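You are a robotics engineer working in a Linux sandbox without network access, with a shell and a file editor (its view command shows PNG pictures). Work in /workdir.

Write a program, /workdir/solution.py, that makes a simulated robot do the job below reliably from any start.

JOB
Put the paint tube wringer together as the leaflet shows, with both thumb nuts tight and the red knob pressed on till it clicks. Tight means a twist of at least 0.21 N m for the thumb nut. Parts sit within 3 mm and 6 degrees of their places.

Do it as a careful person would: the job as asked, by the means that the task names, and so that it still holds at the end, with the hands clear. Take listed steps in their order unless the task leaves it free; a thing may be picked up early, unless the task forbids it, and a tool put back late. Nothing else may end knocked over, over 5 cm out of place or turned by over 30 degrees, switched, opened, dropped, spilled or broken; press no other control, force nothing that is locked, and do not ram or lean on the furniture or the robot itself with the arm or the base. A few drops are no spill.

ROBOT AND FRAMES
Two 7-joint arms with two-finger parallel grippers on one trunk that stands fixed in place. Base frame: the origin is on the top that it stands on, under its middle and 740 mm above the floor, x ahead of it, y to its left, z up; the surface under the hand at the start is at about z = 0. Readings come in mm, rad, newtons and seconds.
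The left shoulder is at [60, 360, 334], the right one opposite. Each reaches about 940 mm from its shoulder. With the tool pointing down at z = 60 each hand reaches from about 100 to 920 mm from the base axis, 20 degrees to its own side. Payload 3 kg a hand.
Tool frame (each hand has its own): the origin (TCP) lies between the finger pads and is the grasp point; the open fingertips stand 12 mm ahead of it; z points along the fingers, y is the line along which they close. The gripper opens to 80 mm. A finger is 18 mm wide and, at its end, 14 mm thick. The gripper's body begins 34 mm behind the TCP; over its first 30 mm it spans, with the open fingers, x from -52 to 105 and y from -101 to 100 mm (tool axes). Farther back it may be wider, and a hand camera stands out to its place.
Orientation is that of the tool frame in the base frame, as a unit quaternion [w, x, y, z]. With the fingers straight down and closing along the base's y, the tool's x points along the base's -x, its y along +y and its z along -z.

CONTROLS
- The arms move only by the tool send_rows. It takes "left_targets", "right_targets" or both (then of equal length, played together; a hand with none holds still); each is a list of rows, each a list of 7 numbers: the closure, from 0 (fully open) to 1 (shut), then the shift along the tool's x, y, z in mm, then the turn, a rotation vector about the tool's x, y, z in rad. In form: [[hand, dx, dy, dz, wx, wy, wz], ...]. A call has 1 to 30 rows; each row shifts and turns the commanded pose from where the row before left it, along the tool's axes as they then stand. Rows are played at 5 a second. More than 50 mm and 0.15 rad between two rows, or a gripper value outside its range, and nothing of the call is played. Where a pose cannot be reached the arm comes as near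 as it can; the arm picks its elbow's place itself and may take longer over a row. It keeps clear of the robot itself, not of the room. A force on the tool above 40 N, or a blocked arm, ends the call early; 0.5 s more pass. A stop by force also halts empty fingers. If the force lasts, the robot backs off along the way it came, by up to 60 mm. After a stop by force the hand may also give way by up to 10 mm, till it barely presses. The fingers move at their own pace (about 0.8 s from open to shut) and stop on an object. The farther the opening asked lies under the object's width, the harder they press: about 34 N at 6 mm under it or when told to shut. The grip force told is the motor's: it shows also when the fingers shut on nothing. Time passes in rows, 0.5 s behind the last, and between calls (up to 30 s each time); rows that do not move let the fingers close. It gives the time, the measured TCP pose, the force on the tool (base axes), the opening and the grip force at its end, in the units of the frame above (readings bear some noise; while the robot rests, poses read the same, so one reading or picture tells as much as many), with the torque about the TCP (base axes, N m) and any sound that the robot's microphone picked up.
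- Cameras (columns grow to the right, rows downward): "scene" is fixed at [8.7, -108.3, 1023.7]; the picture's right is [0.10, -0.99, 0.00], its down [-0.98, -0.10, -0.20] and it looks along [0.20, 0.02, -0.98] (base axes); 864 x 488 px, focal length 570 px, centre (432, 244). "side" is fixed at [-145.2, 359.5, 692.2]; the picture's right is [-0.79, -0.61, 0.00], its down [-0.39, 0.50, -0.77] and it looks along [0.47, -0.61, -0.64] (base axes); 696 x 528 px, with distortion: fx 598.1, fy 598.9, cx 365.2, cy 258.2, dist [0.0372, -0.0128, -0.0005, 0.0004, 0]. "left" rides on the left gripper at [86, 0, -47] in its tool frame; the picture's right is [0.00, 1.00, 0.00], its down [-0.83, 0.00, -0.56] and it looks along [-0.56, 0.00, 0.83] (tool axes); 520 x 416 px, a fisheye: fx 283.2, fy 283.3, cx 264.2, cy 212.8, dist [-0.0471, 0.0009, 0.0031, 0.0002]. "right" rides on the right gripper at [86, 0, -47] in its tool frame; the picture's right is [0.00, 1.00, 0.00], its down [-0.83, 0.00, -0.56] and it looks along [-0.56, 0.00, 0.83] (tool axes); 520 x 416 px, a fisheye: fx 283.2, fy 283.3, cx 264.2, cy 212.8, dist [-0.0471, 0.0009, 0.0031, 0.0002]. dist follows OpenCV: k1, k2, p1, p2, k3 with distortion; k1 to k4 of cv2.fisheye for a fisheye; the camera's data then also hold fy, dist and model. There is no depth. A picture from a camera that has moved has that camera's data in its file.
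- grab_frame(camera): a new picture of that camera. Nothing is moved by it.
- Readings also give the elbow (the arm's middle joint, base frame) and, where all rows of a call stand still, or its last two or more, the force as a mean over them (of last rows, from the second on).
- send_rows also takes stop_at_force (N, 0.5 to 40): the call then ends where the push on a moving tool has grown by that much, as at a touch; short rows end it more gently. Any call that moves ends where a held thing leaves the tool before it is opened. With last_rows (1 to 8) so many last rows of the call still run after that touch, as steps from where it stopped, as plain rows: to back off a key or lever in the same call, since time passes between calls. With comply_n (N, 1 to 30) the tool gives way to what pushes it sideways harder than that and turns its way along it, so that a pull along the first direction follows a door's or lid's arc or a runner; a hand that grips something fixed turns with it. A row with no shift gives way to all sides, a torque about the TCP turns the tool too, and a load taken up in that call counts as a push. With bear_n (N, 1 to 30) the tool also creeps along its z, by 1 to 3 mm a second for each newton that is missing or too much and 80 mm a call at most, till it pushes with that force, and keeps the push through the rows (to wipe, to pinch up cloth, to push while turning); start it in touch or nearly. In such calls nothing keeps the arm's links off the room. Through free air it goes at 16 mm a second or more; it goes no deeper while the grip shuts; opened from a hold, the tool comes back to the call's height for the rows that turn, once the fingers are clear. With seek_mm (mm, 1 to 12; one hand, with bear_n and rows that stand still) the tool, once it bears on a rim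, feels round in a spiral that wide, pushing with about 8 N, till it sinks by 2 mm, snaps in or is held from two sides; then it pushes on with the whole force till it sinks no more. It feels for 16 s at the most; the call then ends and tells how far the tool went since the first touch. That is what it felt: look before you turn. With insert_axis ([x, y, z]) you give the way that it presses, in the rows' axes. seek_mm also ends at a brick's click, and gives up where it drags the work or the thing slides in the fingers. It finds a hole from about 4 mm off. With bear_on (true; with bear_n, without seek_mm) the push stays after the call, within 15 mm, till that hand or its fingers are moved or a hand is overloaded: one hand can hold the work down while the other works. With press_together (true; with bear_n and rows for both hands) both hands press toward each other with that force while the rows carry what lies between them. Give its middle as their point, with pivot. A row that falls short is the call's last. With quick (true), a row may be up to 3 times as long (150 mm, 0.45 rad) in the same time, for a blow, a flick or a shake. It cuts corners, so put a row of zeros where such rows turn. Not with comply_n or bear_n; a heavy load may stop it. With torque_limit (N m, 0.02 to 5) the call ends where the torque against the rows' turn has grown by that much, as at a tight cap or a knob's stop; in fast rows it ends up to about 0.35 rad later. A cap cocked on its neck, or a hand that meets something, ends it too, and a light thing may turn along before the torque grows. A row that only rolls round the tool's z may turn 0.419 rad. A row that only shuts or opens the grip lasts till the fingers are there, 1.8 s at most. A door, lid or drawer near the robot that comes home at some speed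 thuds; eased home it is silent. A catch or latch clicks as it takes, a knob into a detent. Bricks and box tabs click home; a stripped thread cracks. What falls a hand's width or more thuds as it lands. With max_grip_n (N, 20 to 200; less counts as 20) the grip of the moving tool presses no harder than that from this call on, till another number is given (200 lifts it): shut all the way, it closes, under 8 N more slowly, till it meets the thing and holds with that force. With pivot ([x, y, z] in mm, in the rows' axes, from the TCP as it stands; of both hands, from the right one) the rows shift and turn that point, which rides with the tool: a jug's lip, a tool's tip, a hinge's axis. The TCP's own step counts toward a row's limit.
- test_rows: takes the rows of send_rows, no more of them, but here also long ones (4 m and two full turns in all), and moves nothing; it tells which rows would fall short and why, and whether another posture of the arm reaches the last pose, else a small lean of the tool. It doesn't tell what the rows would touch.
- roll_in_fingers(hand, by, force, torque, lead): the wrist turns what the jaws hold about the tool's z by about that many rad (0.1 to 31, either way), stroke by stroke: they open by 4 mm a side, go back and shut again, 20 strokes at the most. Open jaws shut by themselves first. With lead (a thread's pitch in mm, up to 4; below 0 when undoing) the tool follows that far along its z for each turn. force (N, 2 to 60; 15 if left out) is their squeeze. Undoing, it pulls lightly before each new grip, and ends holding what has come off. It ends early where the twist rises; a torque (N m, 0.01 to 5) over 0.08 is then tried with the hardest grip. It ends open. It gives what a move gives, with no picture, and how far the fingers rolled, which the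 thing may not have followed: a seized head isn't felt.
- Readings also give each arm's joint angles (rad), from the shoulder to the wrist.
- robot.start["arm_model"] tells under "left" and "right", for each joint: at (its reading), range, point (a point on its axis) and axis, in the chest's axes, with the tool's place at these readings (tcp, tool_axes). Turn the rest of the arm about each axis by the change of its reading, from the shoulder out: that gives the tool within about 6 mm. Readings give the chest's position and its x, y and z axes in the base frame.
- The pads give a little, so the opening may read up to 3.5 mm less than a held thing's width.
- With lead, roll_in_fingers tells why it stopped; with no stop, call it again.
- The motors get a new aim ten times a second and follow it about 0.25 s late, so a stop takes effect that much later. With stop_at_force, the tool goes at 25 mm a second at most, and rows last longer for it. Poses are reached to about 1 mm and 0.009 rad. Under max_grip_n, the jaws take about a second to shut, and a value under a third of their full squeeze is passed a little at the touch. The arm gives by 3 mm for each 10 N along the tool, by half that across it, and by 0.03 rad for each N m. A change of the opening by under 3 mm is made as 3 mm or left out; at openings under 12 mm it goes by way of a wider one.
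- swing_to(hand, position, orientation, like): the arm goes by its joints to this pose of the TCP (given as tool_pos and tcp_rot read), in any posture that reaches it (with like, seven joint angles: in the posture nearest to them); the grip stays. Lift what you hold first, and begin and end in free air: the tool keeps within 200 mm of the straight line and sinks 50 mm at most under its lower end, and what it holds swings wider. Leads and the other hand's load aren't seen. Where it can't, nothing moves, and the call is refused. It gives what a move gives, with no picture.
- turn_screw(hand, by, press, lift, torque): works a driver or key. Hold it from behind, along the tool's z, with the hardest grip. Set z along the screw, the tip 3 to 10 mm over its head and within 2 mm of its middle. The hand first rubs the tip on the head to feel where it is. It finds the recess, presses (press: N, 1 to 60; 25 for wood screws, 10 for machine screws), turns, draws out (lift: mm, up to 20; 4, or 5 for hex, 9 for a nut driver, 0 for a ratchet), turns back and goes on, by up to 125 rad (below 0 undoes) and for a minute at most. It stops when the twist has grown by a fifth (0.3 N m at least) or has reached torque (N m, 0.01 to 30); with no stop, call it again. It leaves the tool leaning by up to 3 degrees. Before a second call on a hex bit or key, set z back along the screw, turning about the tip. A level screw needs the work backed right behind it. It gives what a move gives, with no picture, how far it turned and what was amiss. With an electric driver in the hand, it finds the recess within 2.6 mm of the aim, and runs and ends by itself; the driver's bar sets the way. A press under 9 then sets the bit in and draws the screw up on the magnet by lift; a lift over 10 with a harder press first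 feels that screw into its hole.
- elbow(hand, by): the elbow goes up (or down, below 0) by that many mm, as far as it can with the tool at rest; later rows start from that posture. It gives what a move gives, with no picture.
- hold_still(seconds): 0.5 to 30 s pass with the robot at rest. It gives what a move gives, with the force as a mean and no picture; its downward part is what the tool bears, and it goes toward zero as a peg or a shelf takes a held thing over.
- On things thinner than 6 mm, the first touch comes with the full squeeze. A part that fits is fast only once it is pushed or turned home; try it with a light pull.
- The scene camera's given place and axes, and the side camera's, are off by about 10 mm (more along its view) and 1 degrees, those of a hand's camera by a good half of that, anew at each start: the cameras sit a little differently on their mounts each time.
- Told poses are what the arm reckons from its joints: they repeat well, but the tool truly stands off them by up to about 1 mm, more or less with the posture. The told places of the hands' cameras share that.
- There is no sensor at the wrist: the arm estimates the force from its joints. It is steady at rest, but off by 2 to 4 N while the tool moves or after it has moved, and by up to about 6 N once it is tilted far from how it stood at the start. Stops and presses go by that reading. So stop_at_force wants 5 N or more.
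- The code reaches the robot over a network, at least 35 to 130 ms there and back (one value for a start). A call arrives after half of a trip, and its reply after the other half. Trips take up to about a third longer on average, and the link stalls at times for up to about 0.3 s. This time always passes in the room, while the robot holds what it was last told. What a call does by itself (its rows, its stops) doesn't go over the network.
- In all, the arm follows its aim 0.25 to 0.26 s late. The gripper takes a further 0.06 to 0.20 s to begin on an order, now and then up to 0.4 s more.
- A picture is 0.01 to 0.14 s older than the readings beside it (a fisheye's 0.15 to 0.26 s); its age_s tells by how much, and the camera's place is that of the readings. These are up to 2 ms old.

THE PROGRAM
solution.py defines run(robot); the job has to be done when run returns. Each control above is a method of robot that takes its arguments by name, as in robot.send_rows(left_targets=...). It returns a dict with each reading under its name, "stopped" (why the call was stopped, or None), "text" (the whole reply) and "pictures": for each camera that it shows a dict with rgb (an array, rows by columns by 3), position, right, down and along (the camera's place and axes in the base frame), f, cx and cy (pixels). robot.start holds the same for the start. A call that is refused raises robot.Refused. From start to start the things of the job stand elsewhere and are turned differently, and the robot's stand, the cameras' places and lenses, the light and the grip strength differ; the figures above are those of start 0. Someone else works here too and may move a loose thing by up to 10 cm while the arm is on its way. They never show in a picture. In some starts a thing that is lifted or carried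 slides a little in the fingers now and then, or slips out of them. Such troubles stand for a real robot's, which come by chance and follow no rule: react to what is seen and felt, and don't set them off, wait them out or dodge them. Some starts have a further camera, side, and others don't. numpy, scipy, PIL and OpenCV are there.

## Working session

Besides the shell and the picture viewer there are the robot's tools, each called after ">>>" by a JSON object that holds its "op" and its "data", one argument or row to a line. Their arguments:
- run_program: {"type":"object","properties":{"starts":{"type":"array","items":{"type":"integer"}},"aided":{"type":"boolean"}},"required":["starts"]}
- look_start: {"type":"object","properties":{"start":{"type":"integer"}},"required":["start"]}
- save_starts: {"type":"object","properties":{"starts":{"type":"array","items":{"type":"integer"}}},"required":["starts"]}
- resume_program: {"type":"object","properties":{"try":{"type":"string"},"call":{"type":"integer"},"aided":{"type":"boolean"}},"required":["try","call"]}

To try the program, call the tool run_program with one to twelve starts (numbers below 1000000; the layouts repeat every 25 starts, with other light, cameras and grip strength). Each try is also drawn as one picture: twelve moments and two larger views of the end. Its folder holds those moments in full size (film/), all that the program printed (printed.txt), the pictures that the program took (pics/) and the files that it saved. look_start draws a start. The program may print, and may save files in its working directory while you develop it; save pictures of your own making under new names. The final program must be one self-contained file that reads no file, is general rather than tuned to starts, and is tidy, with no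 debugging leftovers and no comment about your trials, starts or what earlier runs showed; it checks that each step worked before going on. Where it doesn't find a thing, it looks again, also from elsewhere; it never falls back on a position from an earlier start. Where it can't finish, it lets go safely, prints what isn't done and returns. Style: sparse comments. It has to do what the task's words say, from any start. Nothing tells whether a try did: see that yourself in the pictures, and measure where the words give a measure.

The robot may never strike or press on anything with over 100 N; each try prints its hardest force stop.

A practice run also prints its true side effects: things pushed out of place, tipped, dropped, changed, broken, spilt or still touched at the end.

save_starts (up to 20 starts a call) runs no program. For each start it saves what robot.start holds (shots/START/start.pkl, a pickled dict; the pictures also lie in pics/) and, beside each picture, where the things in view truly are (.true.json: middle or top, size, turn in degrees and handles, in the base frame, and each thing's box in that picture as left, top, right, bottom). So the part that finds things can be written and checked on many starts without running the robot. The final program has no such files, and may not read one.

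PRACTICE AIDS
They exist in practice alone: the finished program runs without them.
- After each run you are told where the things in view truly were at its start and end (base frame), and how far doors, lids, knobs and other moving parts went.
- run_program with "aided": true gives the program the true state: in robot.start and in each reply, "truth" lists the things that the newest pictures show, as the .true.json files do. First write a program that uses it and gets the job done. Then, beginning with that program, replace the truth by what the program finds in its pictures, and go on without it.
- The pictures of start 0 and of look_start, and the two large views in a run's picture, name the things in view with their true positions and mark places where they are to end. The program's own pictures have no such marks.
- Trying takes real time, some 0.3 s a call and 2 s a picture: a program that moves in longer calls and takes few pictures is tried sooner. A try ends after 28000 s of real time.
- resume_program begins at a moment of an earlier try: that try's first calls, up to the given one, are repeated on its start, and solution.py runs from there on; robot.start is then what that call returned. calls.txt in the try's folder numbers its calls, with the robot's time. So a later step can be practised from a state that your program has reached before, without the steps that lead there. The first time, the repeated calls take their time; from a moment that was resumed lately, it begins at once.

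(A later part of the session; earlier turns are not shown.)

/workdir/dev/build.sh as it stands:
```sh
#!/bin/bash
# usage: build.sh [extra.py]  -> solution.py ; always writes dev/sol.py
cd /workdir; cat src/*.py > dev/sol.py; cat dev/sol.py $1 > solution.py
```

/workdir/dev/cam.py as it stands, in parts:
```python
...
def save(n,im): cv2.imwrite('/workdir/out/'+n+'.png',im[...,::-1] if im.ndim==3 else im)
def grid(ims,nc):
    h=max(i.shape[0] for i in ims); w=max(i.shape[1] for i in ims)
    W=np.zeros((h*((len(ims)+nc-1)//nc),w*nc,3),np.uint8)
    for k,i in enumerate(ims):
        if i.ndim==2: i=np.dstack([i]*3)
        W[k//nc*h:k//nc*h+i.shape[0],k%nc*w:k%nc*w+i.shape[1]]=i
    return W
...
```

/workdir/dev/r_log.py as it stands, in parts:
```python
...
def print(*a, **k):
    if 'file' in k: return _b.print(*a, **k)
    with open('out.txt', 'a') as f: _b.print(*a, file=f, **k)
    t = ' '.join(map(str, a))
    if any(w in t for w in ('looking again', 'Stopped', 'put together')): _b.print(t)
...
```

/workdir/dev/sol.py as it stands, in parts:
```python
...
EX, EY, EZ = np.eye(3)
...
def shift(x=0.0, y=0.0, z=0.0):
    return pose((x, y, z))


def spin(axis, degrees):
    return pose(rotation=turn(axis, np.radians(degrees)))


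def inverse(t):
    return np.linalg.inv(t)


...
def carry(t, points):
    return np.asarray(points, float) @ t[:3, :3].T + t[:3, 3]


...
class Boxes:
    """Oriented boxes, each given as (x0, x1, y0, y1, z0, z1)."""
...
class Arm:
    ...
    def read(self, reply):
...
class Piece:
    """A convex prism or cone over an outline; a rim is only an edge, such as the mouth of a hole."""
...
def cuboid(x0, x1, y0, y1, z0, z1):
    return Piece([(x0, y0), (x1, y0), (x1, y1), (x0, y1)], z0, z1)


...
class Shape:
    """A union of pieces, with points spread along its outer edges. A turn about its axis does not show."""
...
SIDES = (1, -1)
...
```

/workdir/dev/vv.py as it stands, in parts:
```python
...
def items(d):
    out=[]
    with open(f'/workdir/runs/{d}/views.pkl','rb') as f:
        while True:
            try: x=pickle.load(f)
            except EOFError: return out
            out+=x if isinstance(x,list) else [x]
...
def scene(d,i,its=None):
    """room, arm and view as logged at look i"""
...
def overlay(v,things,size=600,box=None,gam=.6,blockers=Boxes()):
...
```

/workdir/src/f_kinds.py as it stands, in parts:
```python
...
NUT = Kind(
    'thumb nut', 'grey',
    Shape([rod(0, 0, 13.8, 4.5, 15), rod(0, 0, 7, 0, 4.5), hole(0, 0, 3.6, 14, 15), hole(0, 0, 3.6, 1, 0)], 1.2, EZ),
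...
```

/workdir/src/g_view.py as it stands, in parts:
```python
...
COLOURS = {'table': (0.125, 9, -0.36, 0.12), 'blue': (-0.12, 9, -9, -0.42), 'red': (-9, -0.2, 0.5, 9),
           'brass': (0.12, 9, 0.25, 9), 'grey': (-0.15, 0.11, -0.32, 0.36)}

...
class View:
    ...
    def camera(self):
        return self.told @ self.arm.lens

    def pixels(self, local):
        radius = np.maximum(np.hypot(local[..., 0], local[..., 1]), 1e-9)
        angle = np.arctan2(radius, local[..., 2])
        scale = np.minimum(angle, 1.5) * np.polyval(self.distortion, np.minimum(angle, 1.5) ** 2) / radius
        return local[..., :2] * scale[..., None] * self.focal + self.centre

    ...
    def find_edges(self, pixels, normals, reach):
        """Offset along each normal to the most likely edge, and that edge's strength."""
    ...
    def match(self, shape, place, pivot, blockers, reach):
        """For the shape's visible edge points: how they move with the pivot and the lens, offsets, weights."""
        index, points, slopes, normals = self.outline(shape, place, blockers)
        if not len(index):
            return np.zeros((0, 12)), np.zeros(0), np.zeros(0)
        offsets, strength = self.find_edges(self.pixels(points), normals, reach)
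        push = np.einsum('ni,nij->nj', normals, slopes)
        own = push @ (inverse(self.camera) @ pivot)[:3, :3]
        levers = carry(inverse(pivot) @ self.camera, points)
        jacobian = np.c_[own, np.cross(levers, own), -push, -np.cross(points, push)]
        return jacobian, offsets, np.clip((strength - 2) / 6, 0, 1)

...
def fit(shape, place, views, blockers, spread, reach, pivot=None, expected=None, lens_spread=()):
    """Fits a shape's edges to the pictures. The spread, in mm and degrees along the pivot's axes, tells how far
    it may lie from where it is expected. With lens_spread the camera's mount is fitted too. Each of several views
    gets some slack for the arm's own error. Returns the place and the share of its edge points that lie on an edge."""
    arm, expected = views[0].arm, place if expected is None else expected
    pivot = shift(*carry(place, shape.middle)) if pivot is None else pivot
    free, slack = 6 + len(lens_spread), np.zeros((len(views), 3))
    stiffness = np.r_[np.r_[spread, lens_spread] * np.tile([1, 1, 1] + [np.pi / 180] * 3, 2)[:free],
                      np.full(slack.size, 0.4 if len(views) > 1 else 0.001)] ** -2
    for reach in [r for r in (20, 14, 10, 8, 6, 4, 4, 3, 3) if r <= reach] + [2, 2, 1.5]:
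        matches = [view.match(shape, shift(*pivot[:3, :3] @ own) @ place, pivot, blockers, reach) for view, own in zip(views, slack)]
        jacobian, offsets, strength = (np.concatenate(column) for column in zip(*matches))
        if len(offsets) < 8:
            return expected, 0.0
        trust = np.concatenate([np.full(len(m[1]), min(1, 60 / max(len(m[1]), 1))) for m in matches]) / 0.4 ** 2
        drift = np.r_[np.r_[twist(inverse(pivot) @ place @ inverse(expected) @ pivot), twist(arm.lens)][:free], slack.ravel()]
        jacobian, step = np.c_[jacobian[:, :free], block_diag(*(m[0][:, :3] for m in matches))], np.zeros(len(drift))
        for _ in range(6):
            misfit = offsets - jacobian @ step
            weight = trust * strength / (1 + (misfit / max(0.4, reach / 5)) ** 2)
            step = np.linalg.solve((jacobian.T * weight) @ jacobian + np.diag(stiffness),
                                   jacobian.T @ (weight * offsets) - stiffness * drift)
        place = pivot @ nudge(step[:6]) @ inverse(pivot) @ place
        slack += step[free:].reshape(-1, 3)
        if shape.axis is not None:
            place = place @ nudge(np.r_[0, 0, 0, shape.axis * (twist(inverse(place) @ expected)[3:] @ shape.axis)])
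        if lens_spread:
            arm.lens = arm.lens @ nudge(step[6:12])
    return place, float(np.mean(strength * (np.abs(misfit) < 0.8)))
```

View /workdir/out/a.png

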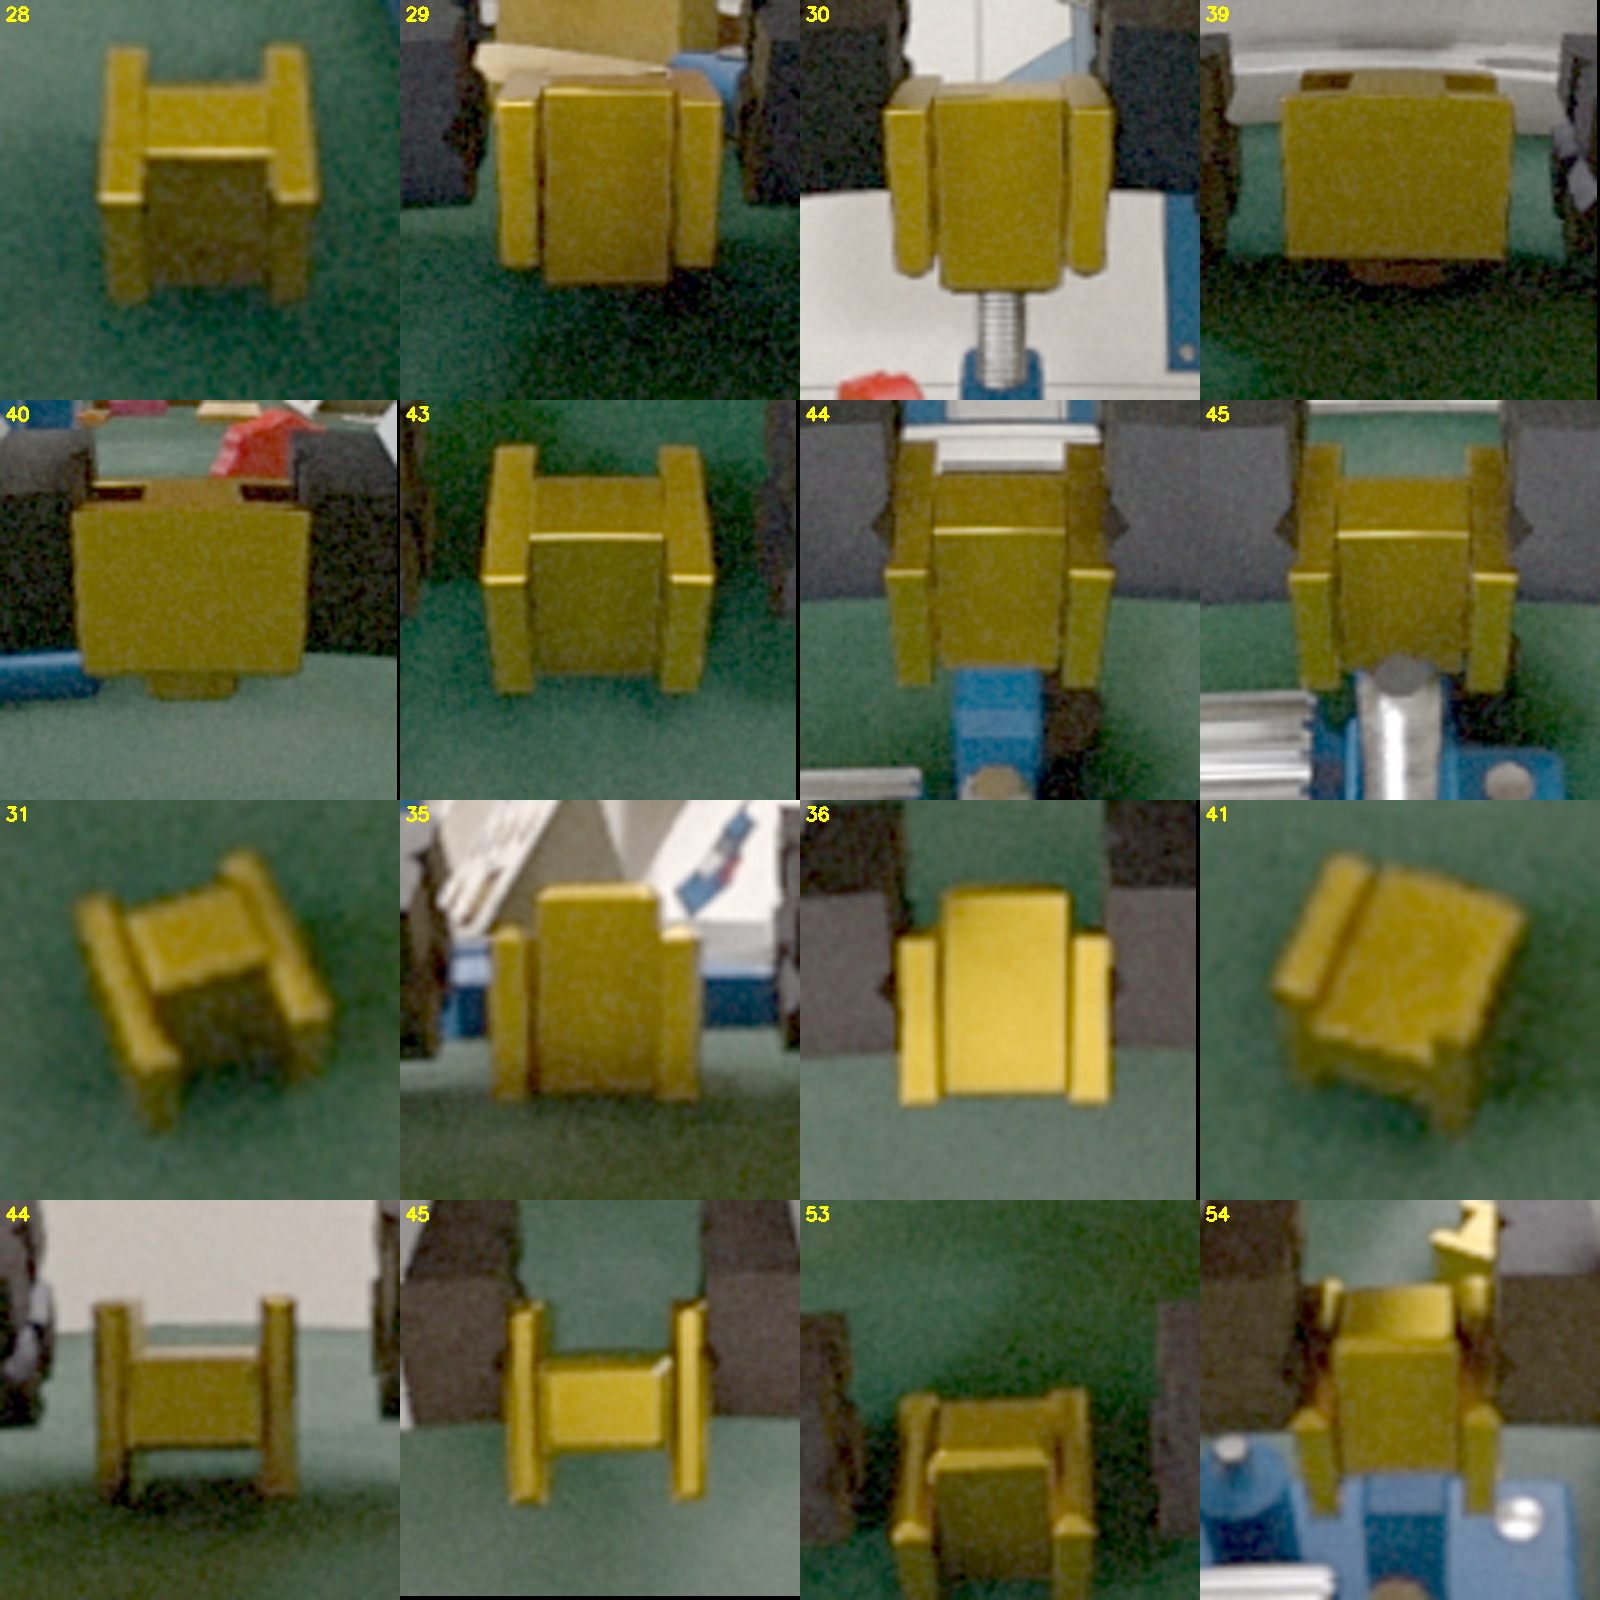

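```bash
cd /workdir; python - <<'EOF'
p='/workdir/src/g_view.py'; s=open(p).read()
s=s.replace("""        offsets, strength = self.find_edges(self.pixels(points), normals, reach)
        push = np.einsum('ni,nij->nj', normals, slopes)
""","""        # From close by, a pixel is finer than the shape is known.
        grain = max(1, 150 / np.linalg.norm(points.mean(0)))
        offsets, strength = self.find_edges(self.pixels(points), normals, round(2 * grain * reach) / 2)
        push = np.einsum('ni,nij->nj', normals, slopes) / grain
""")
s=s.replace("return jacobian, offsets, np.clip((strength - 2) / 6, 0, 1)","return jacobian, offsets / grain, np.clip((strength - 2) / 6, 0, 1)")
s=s.replace("""    it may lie from where it is expected. With lens_spread the camera's mount is fitted too. Each of several views
    gets some slack for the arm's own error. Returns the place and the share of its edge points that lie on an edge.\"\"\"""",
"""    it may lie from where it is expected. With lens_spread the camera's mount is fitted too. Each view gets slack
    for the arm's own error, and along its line of sight for the error in the shape's size.
    Returns the place and the share of its edge points that lie on an edge.\"\"\"""")
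s=s.replace("""    stiffness = np.r_[np.r_[spread, lens_spread] * np.tile([1, 1, 1] + [np.pi / 180] * 3, 2)[:free],
                      np.full(slack.size, 0.4 if len(views) > 1 else 0.001)] ** -2
""","""    sights = [(carry(place, shape.middle) - view.camera[:3, 3]) @ pivot[:3, :3] * 0.25 / shape.radius for view in views]
    stiffness = inverse(block_diag(
        np.diag(np.r_[spread, lens_spread] * np.tile([1, 1, 1] + [np.pi / 180] * 3, 2)[:free]) ** 2,
        *(np.outer(sight, sight) + np.eye(3) * (0.4 if len(views) > 1 else 0.01) ** 2 for sight in sights)))
""")
s=s.replace("""            step = np.linalg.solve((jacobian.T * weight) @ jacobian + np.diag(stiffness),
                                   jacobian.T @ (weight * offsets) - stiffness * drift)""","""            step = np.linalg.solve((jacobian.T * weight) @ jacobian + stiffness, jacobian.T @ (weight * offsets) - stiffness @ drift)""")
s=s.replace("'grey': (-0.15, 0.11, -0.32, 0.36)}","'grey': (-0.15, 0.11, -0.32, 0.36), 'black': (-0.18, 0.11, -0.32, 0.7)}")
open(p,'w').write(s)
p='/workdir/src/f_kinds.py'; s=open(p).read()
s=s.replace("'thumb nut', 'grey',","'thumb nut', 'black',")
open(p,'w').write(s)
EOF
dev/build.sh; cd dev; cat > b2.py <<'EOF'
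from vv import *
from scipy.optimize import minimize
data=[]
for d,idx,flip in (('028_start0',(28,29,30,39,40,42,43,44),0),('028_start12',(26,27,35,36,52,53,54),1)):
    its=items(d)
    for i in idx:
        room,A,v=scene(d,i,its)
        ts=[t for t in its[i][2] if 'brass' in t['name']]
        if not ts: continue
        t=min(ts,key=lambda t:np.linalg.norm(np.array(t['centre'])-v.tool[:3,3]))
        P=shift(*t['centre'])@spin(EZ,t['yaw']-90)@spin(EY,180*(t['tilt']>150))@shift(z=-9)
        if 20<t['tilt']<150: continue
        data.append((v,P,i,t['tilt']))
def shape(p):
    zf,zb,fy0,fy1,wx,wy,zw,fx=p
    fl=[Piece([(-fx,zf),(fx,zf),(fx,18),(-fx,18)],s*fy0,s*fy1,True) for s in SIDES]
    return Shape(fl+[cuboid(-wx,wx,-wy,wy,zw,18)],1)
def ev(p,show=False):
    S=shape(p); r=[fit(S,P,[v],Boxes(),(2,2,2,1,1,2),6) for v,P,i,_ in data]
    if show:
        print([(i,t,round(s,2)) for (_,s),(v,P,i,t) in zip(r,data)]); cam.save('a',cam.grid([overlay(v,[(S,q)],400)[::-1,::-1] for (q,s),(v,*_) in zip(r,data)],5))
    return np.mean([s for _,s in r])
p=np.array([3.3,0,5.35,8.7,4.15,5.35,0,9]); best=ev(p)
for k,steps in ((0,(-.8,-.4,.4,.8)),(2,(-.2,.2,.4)),(3,(-.2,.2)),(4,(-.2,.2)),(5,(-.4,-.2)),(6,(.3,.6)),(7,(-.2,.2)),(0,(-.2,.2))):
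    p0=p.copy()
    for st in steps:
        q=p0.copy(); q[k]+=st; e=ev(q)
        if e>best: best,p=e,q
    print(k,p,round(best,3))
ev(p,True)
EOF
python b2.py
```

```text
0 [4.1  0.   5.35 8.7  4.15 5.35 0.   9.  ] 0.927
2 [4.1  0.   5.35 8.7  4.15 5.35 0.   9.  ] 0.927
3 [4.1  0.   5.35 8.7  4.15 5.35 0.   9.  ] 0.927
4 [4.1  0.   5.35 8.7  3.95 5.35 0.   9.  ] 0.929
5 [4.1  0.   5.35 8.7  3.95 5.35 0.   9.  ] 0.929
6 [4.1  0.   5.35 8.7  3.95 5.35 0.6  9.  ] 0.936
7 [4.1  0.   5.35 8.7  3.95 5.35 0.6  8.8 ] 0.94
0 [4.1  0.   5.35 8.7  3.95 5.35 0.6  8.8 ] 0.94
[(28, 0, 0.93), (29, 0, 0.95), (30, 0, 0.98), (39, 0, 0.98), (40, 0, 0.94), (42, 0, 0.92), (43, 0, 0.96), (44, 1, 1.0), (26, 0, 0.91), (27, 0, 0.97), (35, 180, 0.93), (54, 179, 0.8)]
```

View /workdir/out/a.png

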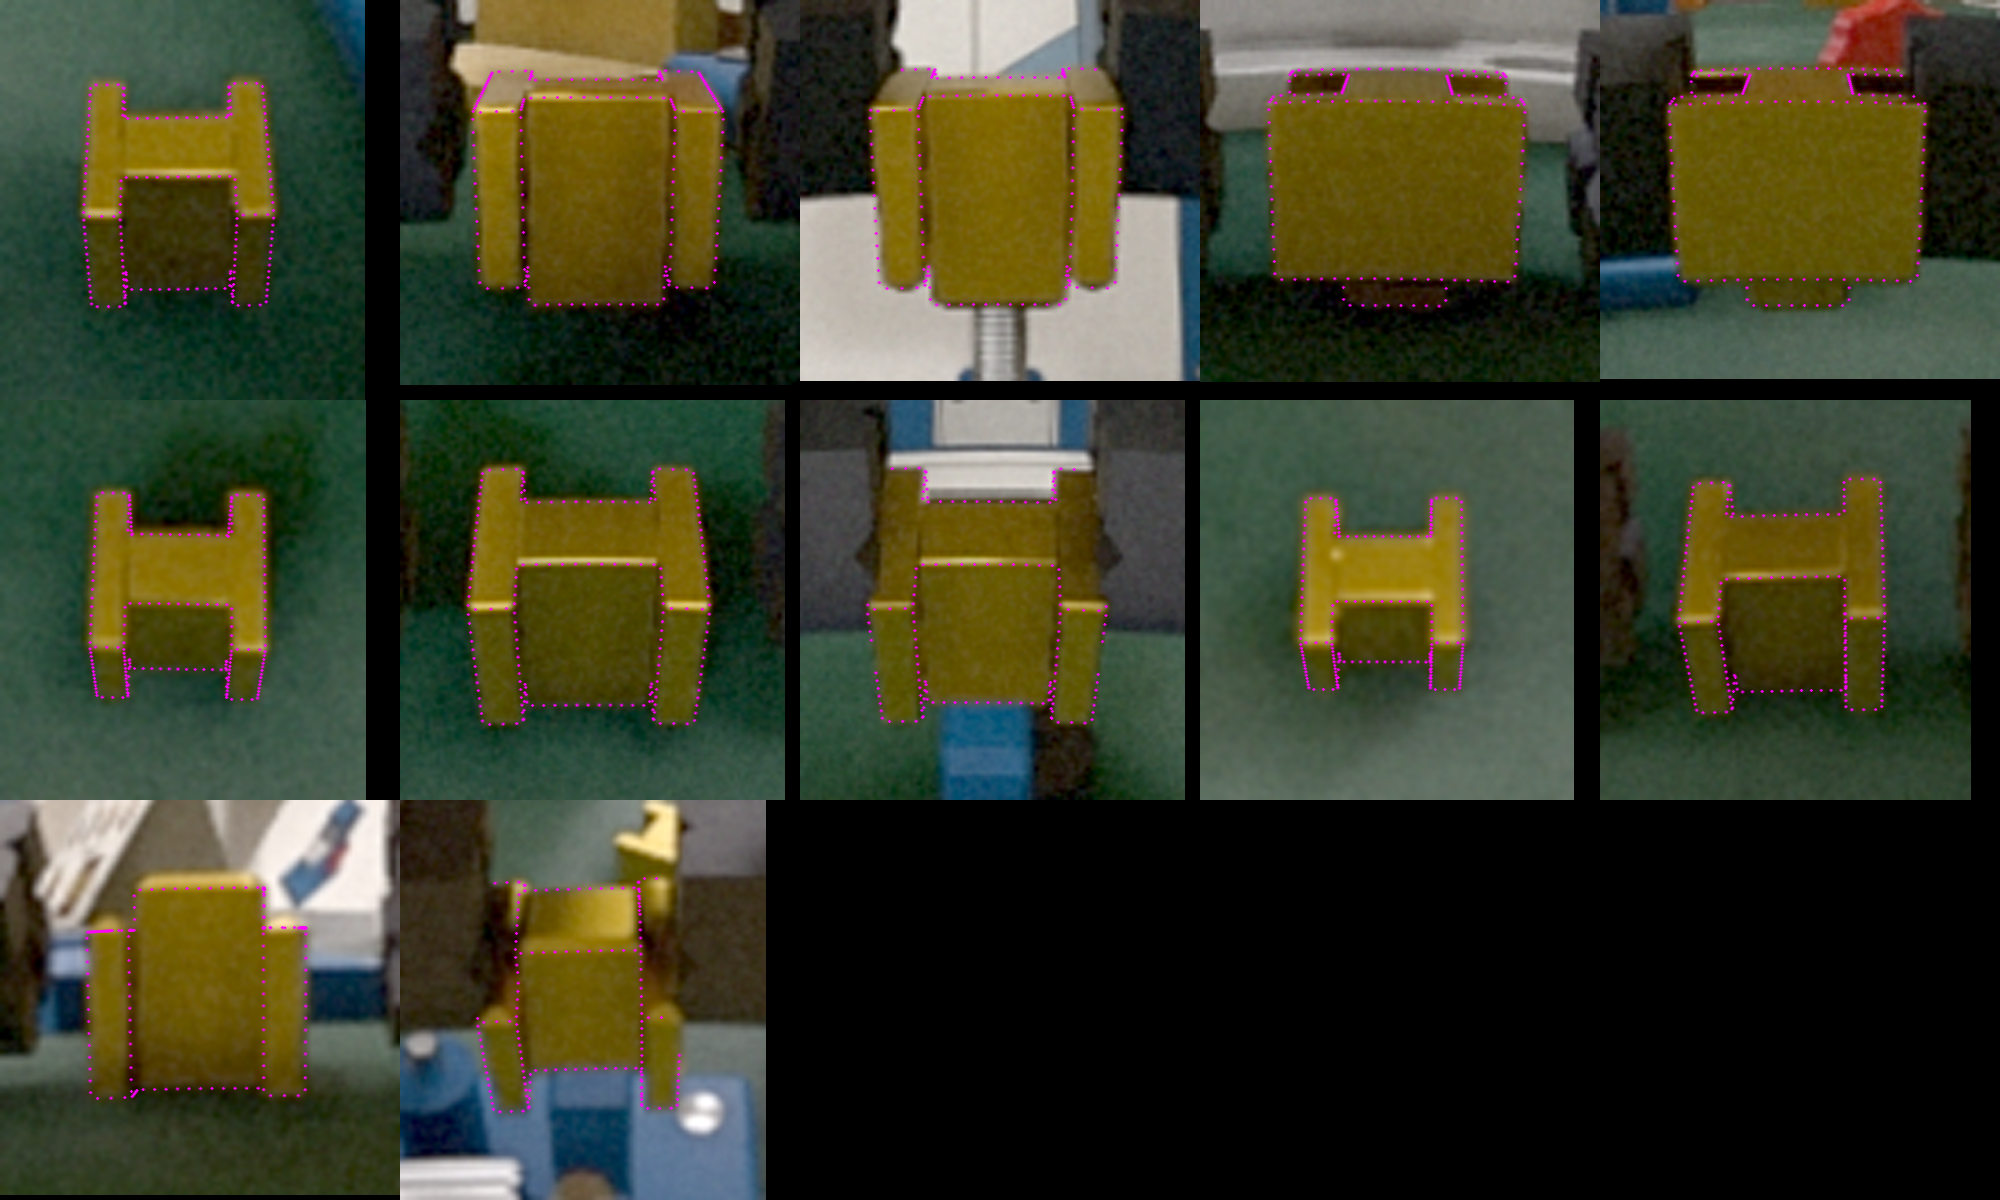

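```bash
cd /workdir; ls; wc -l src/*.py; ls dev; ls runs | tail -20; cat dev/build.sh dev/res.sh
```

```text
dev
out
pics
runs
shots
solution.py
src
start0
   90 src/a_math.py
  125 src/b_kin.py
  193 src/c_room.py
  113 src/d_arm.py
  105 src/e_shapes.py
  138 src/f_kinds.py
  160 src/g_view.py
  122 src/g_wfind.py
  181 src/h_plan.py
  234 src/i_survey.py
  339 src/j_job.py
 1800 total
__pycache__
b1.py
b2.py
build.sh
c1.py
c2.py
c3.py
c4.py
cal.py
cam.py
f1.py
f2.py
fit0.py
fr.py
frame5.pkl
j_job_old.py
kin0.py
l.py
lay.py
list.py
p1.py
p2.py
p3.py
p4.py
p5.py
p6.py
r_log.py
r_m.py
r_p.py
r_probe.py
r_s.py
r_survey.py
r_t.py
res.sh
s.py
self.pkl
sol.py
t1.py
v0.py
v1.py
v10.py
v2.py
v3.py
v4.py
v5.py
v6.py
v7.py
v8.py
v9.py
vv.py
w1.py
w2.py
w3.py
w4.py
x0.py
z.py
zz.py
021_start20
022_start20
023_start20
024_start20
025_start20
026_start20
027_start0
027_start1
027_start10
027_start11
027_start12
027_start13
027_start3
027_start4
027_start6
027_start7
027_start8
027_start9
028_start0
028_start12
#!/bin/bash
# usage: build.sh [extra.py]  -> solution.py ; always writes dev/sol.py
cd /workdir; cat src/*.py > dev/sol.py; cat dev/sol.py $1 > solution.py
#!/bin/bash
# res.sh TRY STEP CALL | res.sh (fresh)
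cd /workdir; if [ -n "$1" ]; then echo "$1 $2 $3" > dev/resume.txt; else rm -f dev/resume.txt; fi; dev/build.sh dev/r_log.py
```

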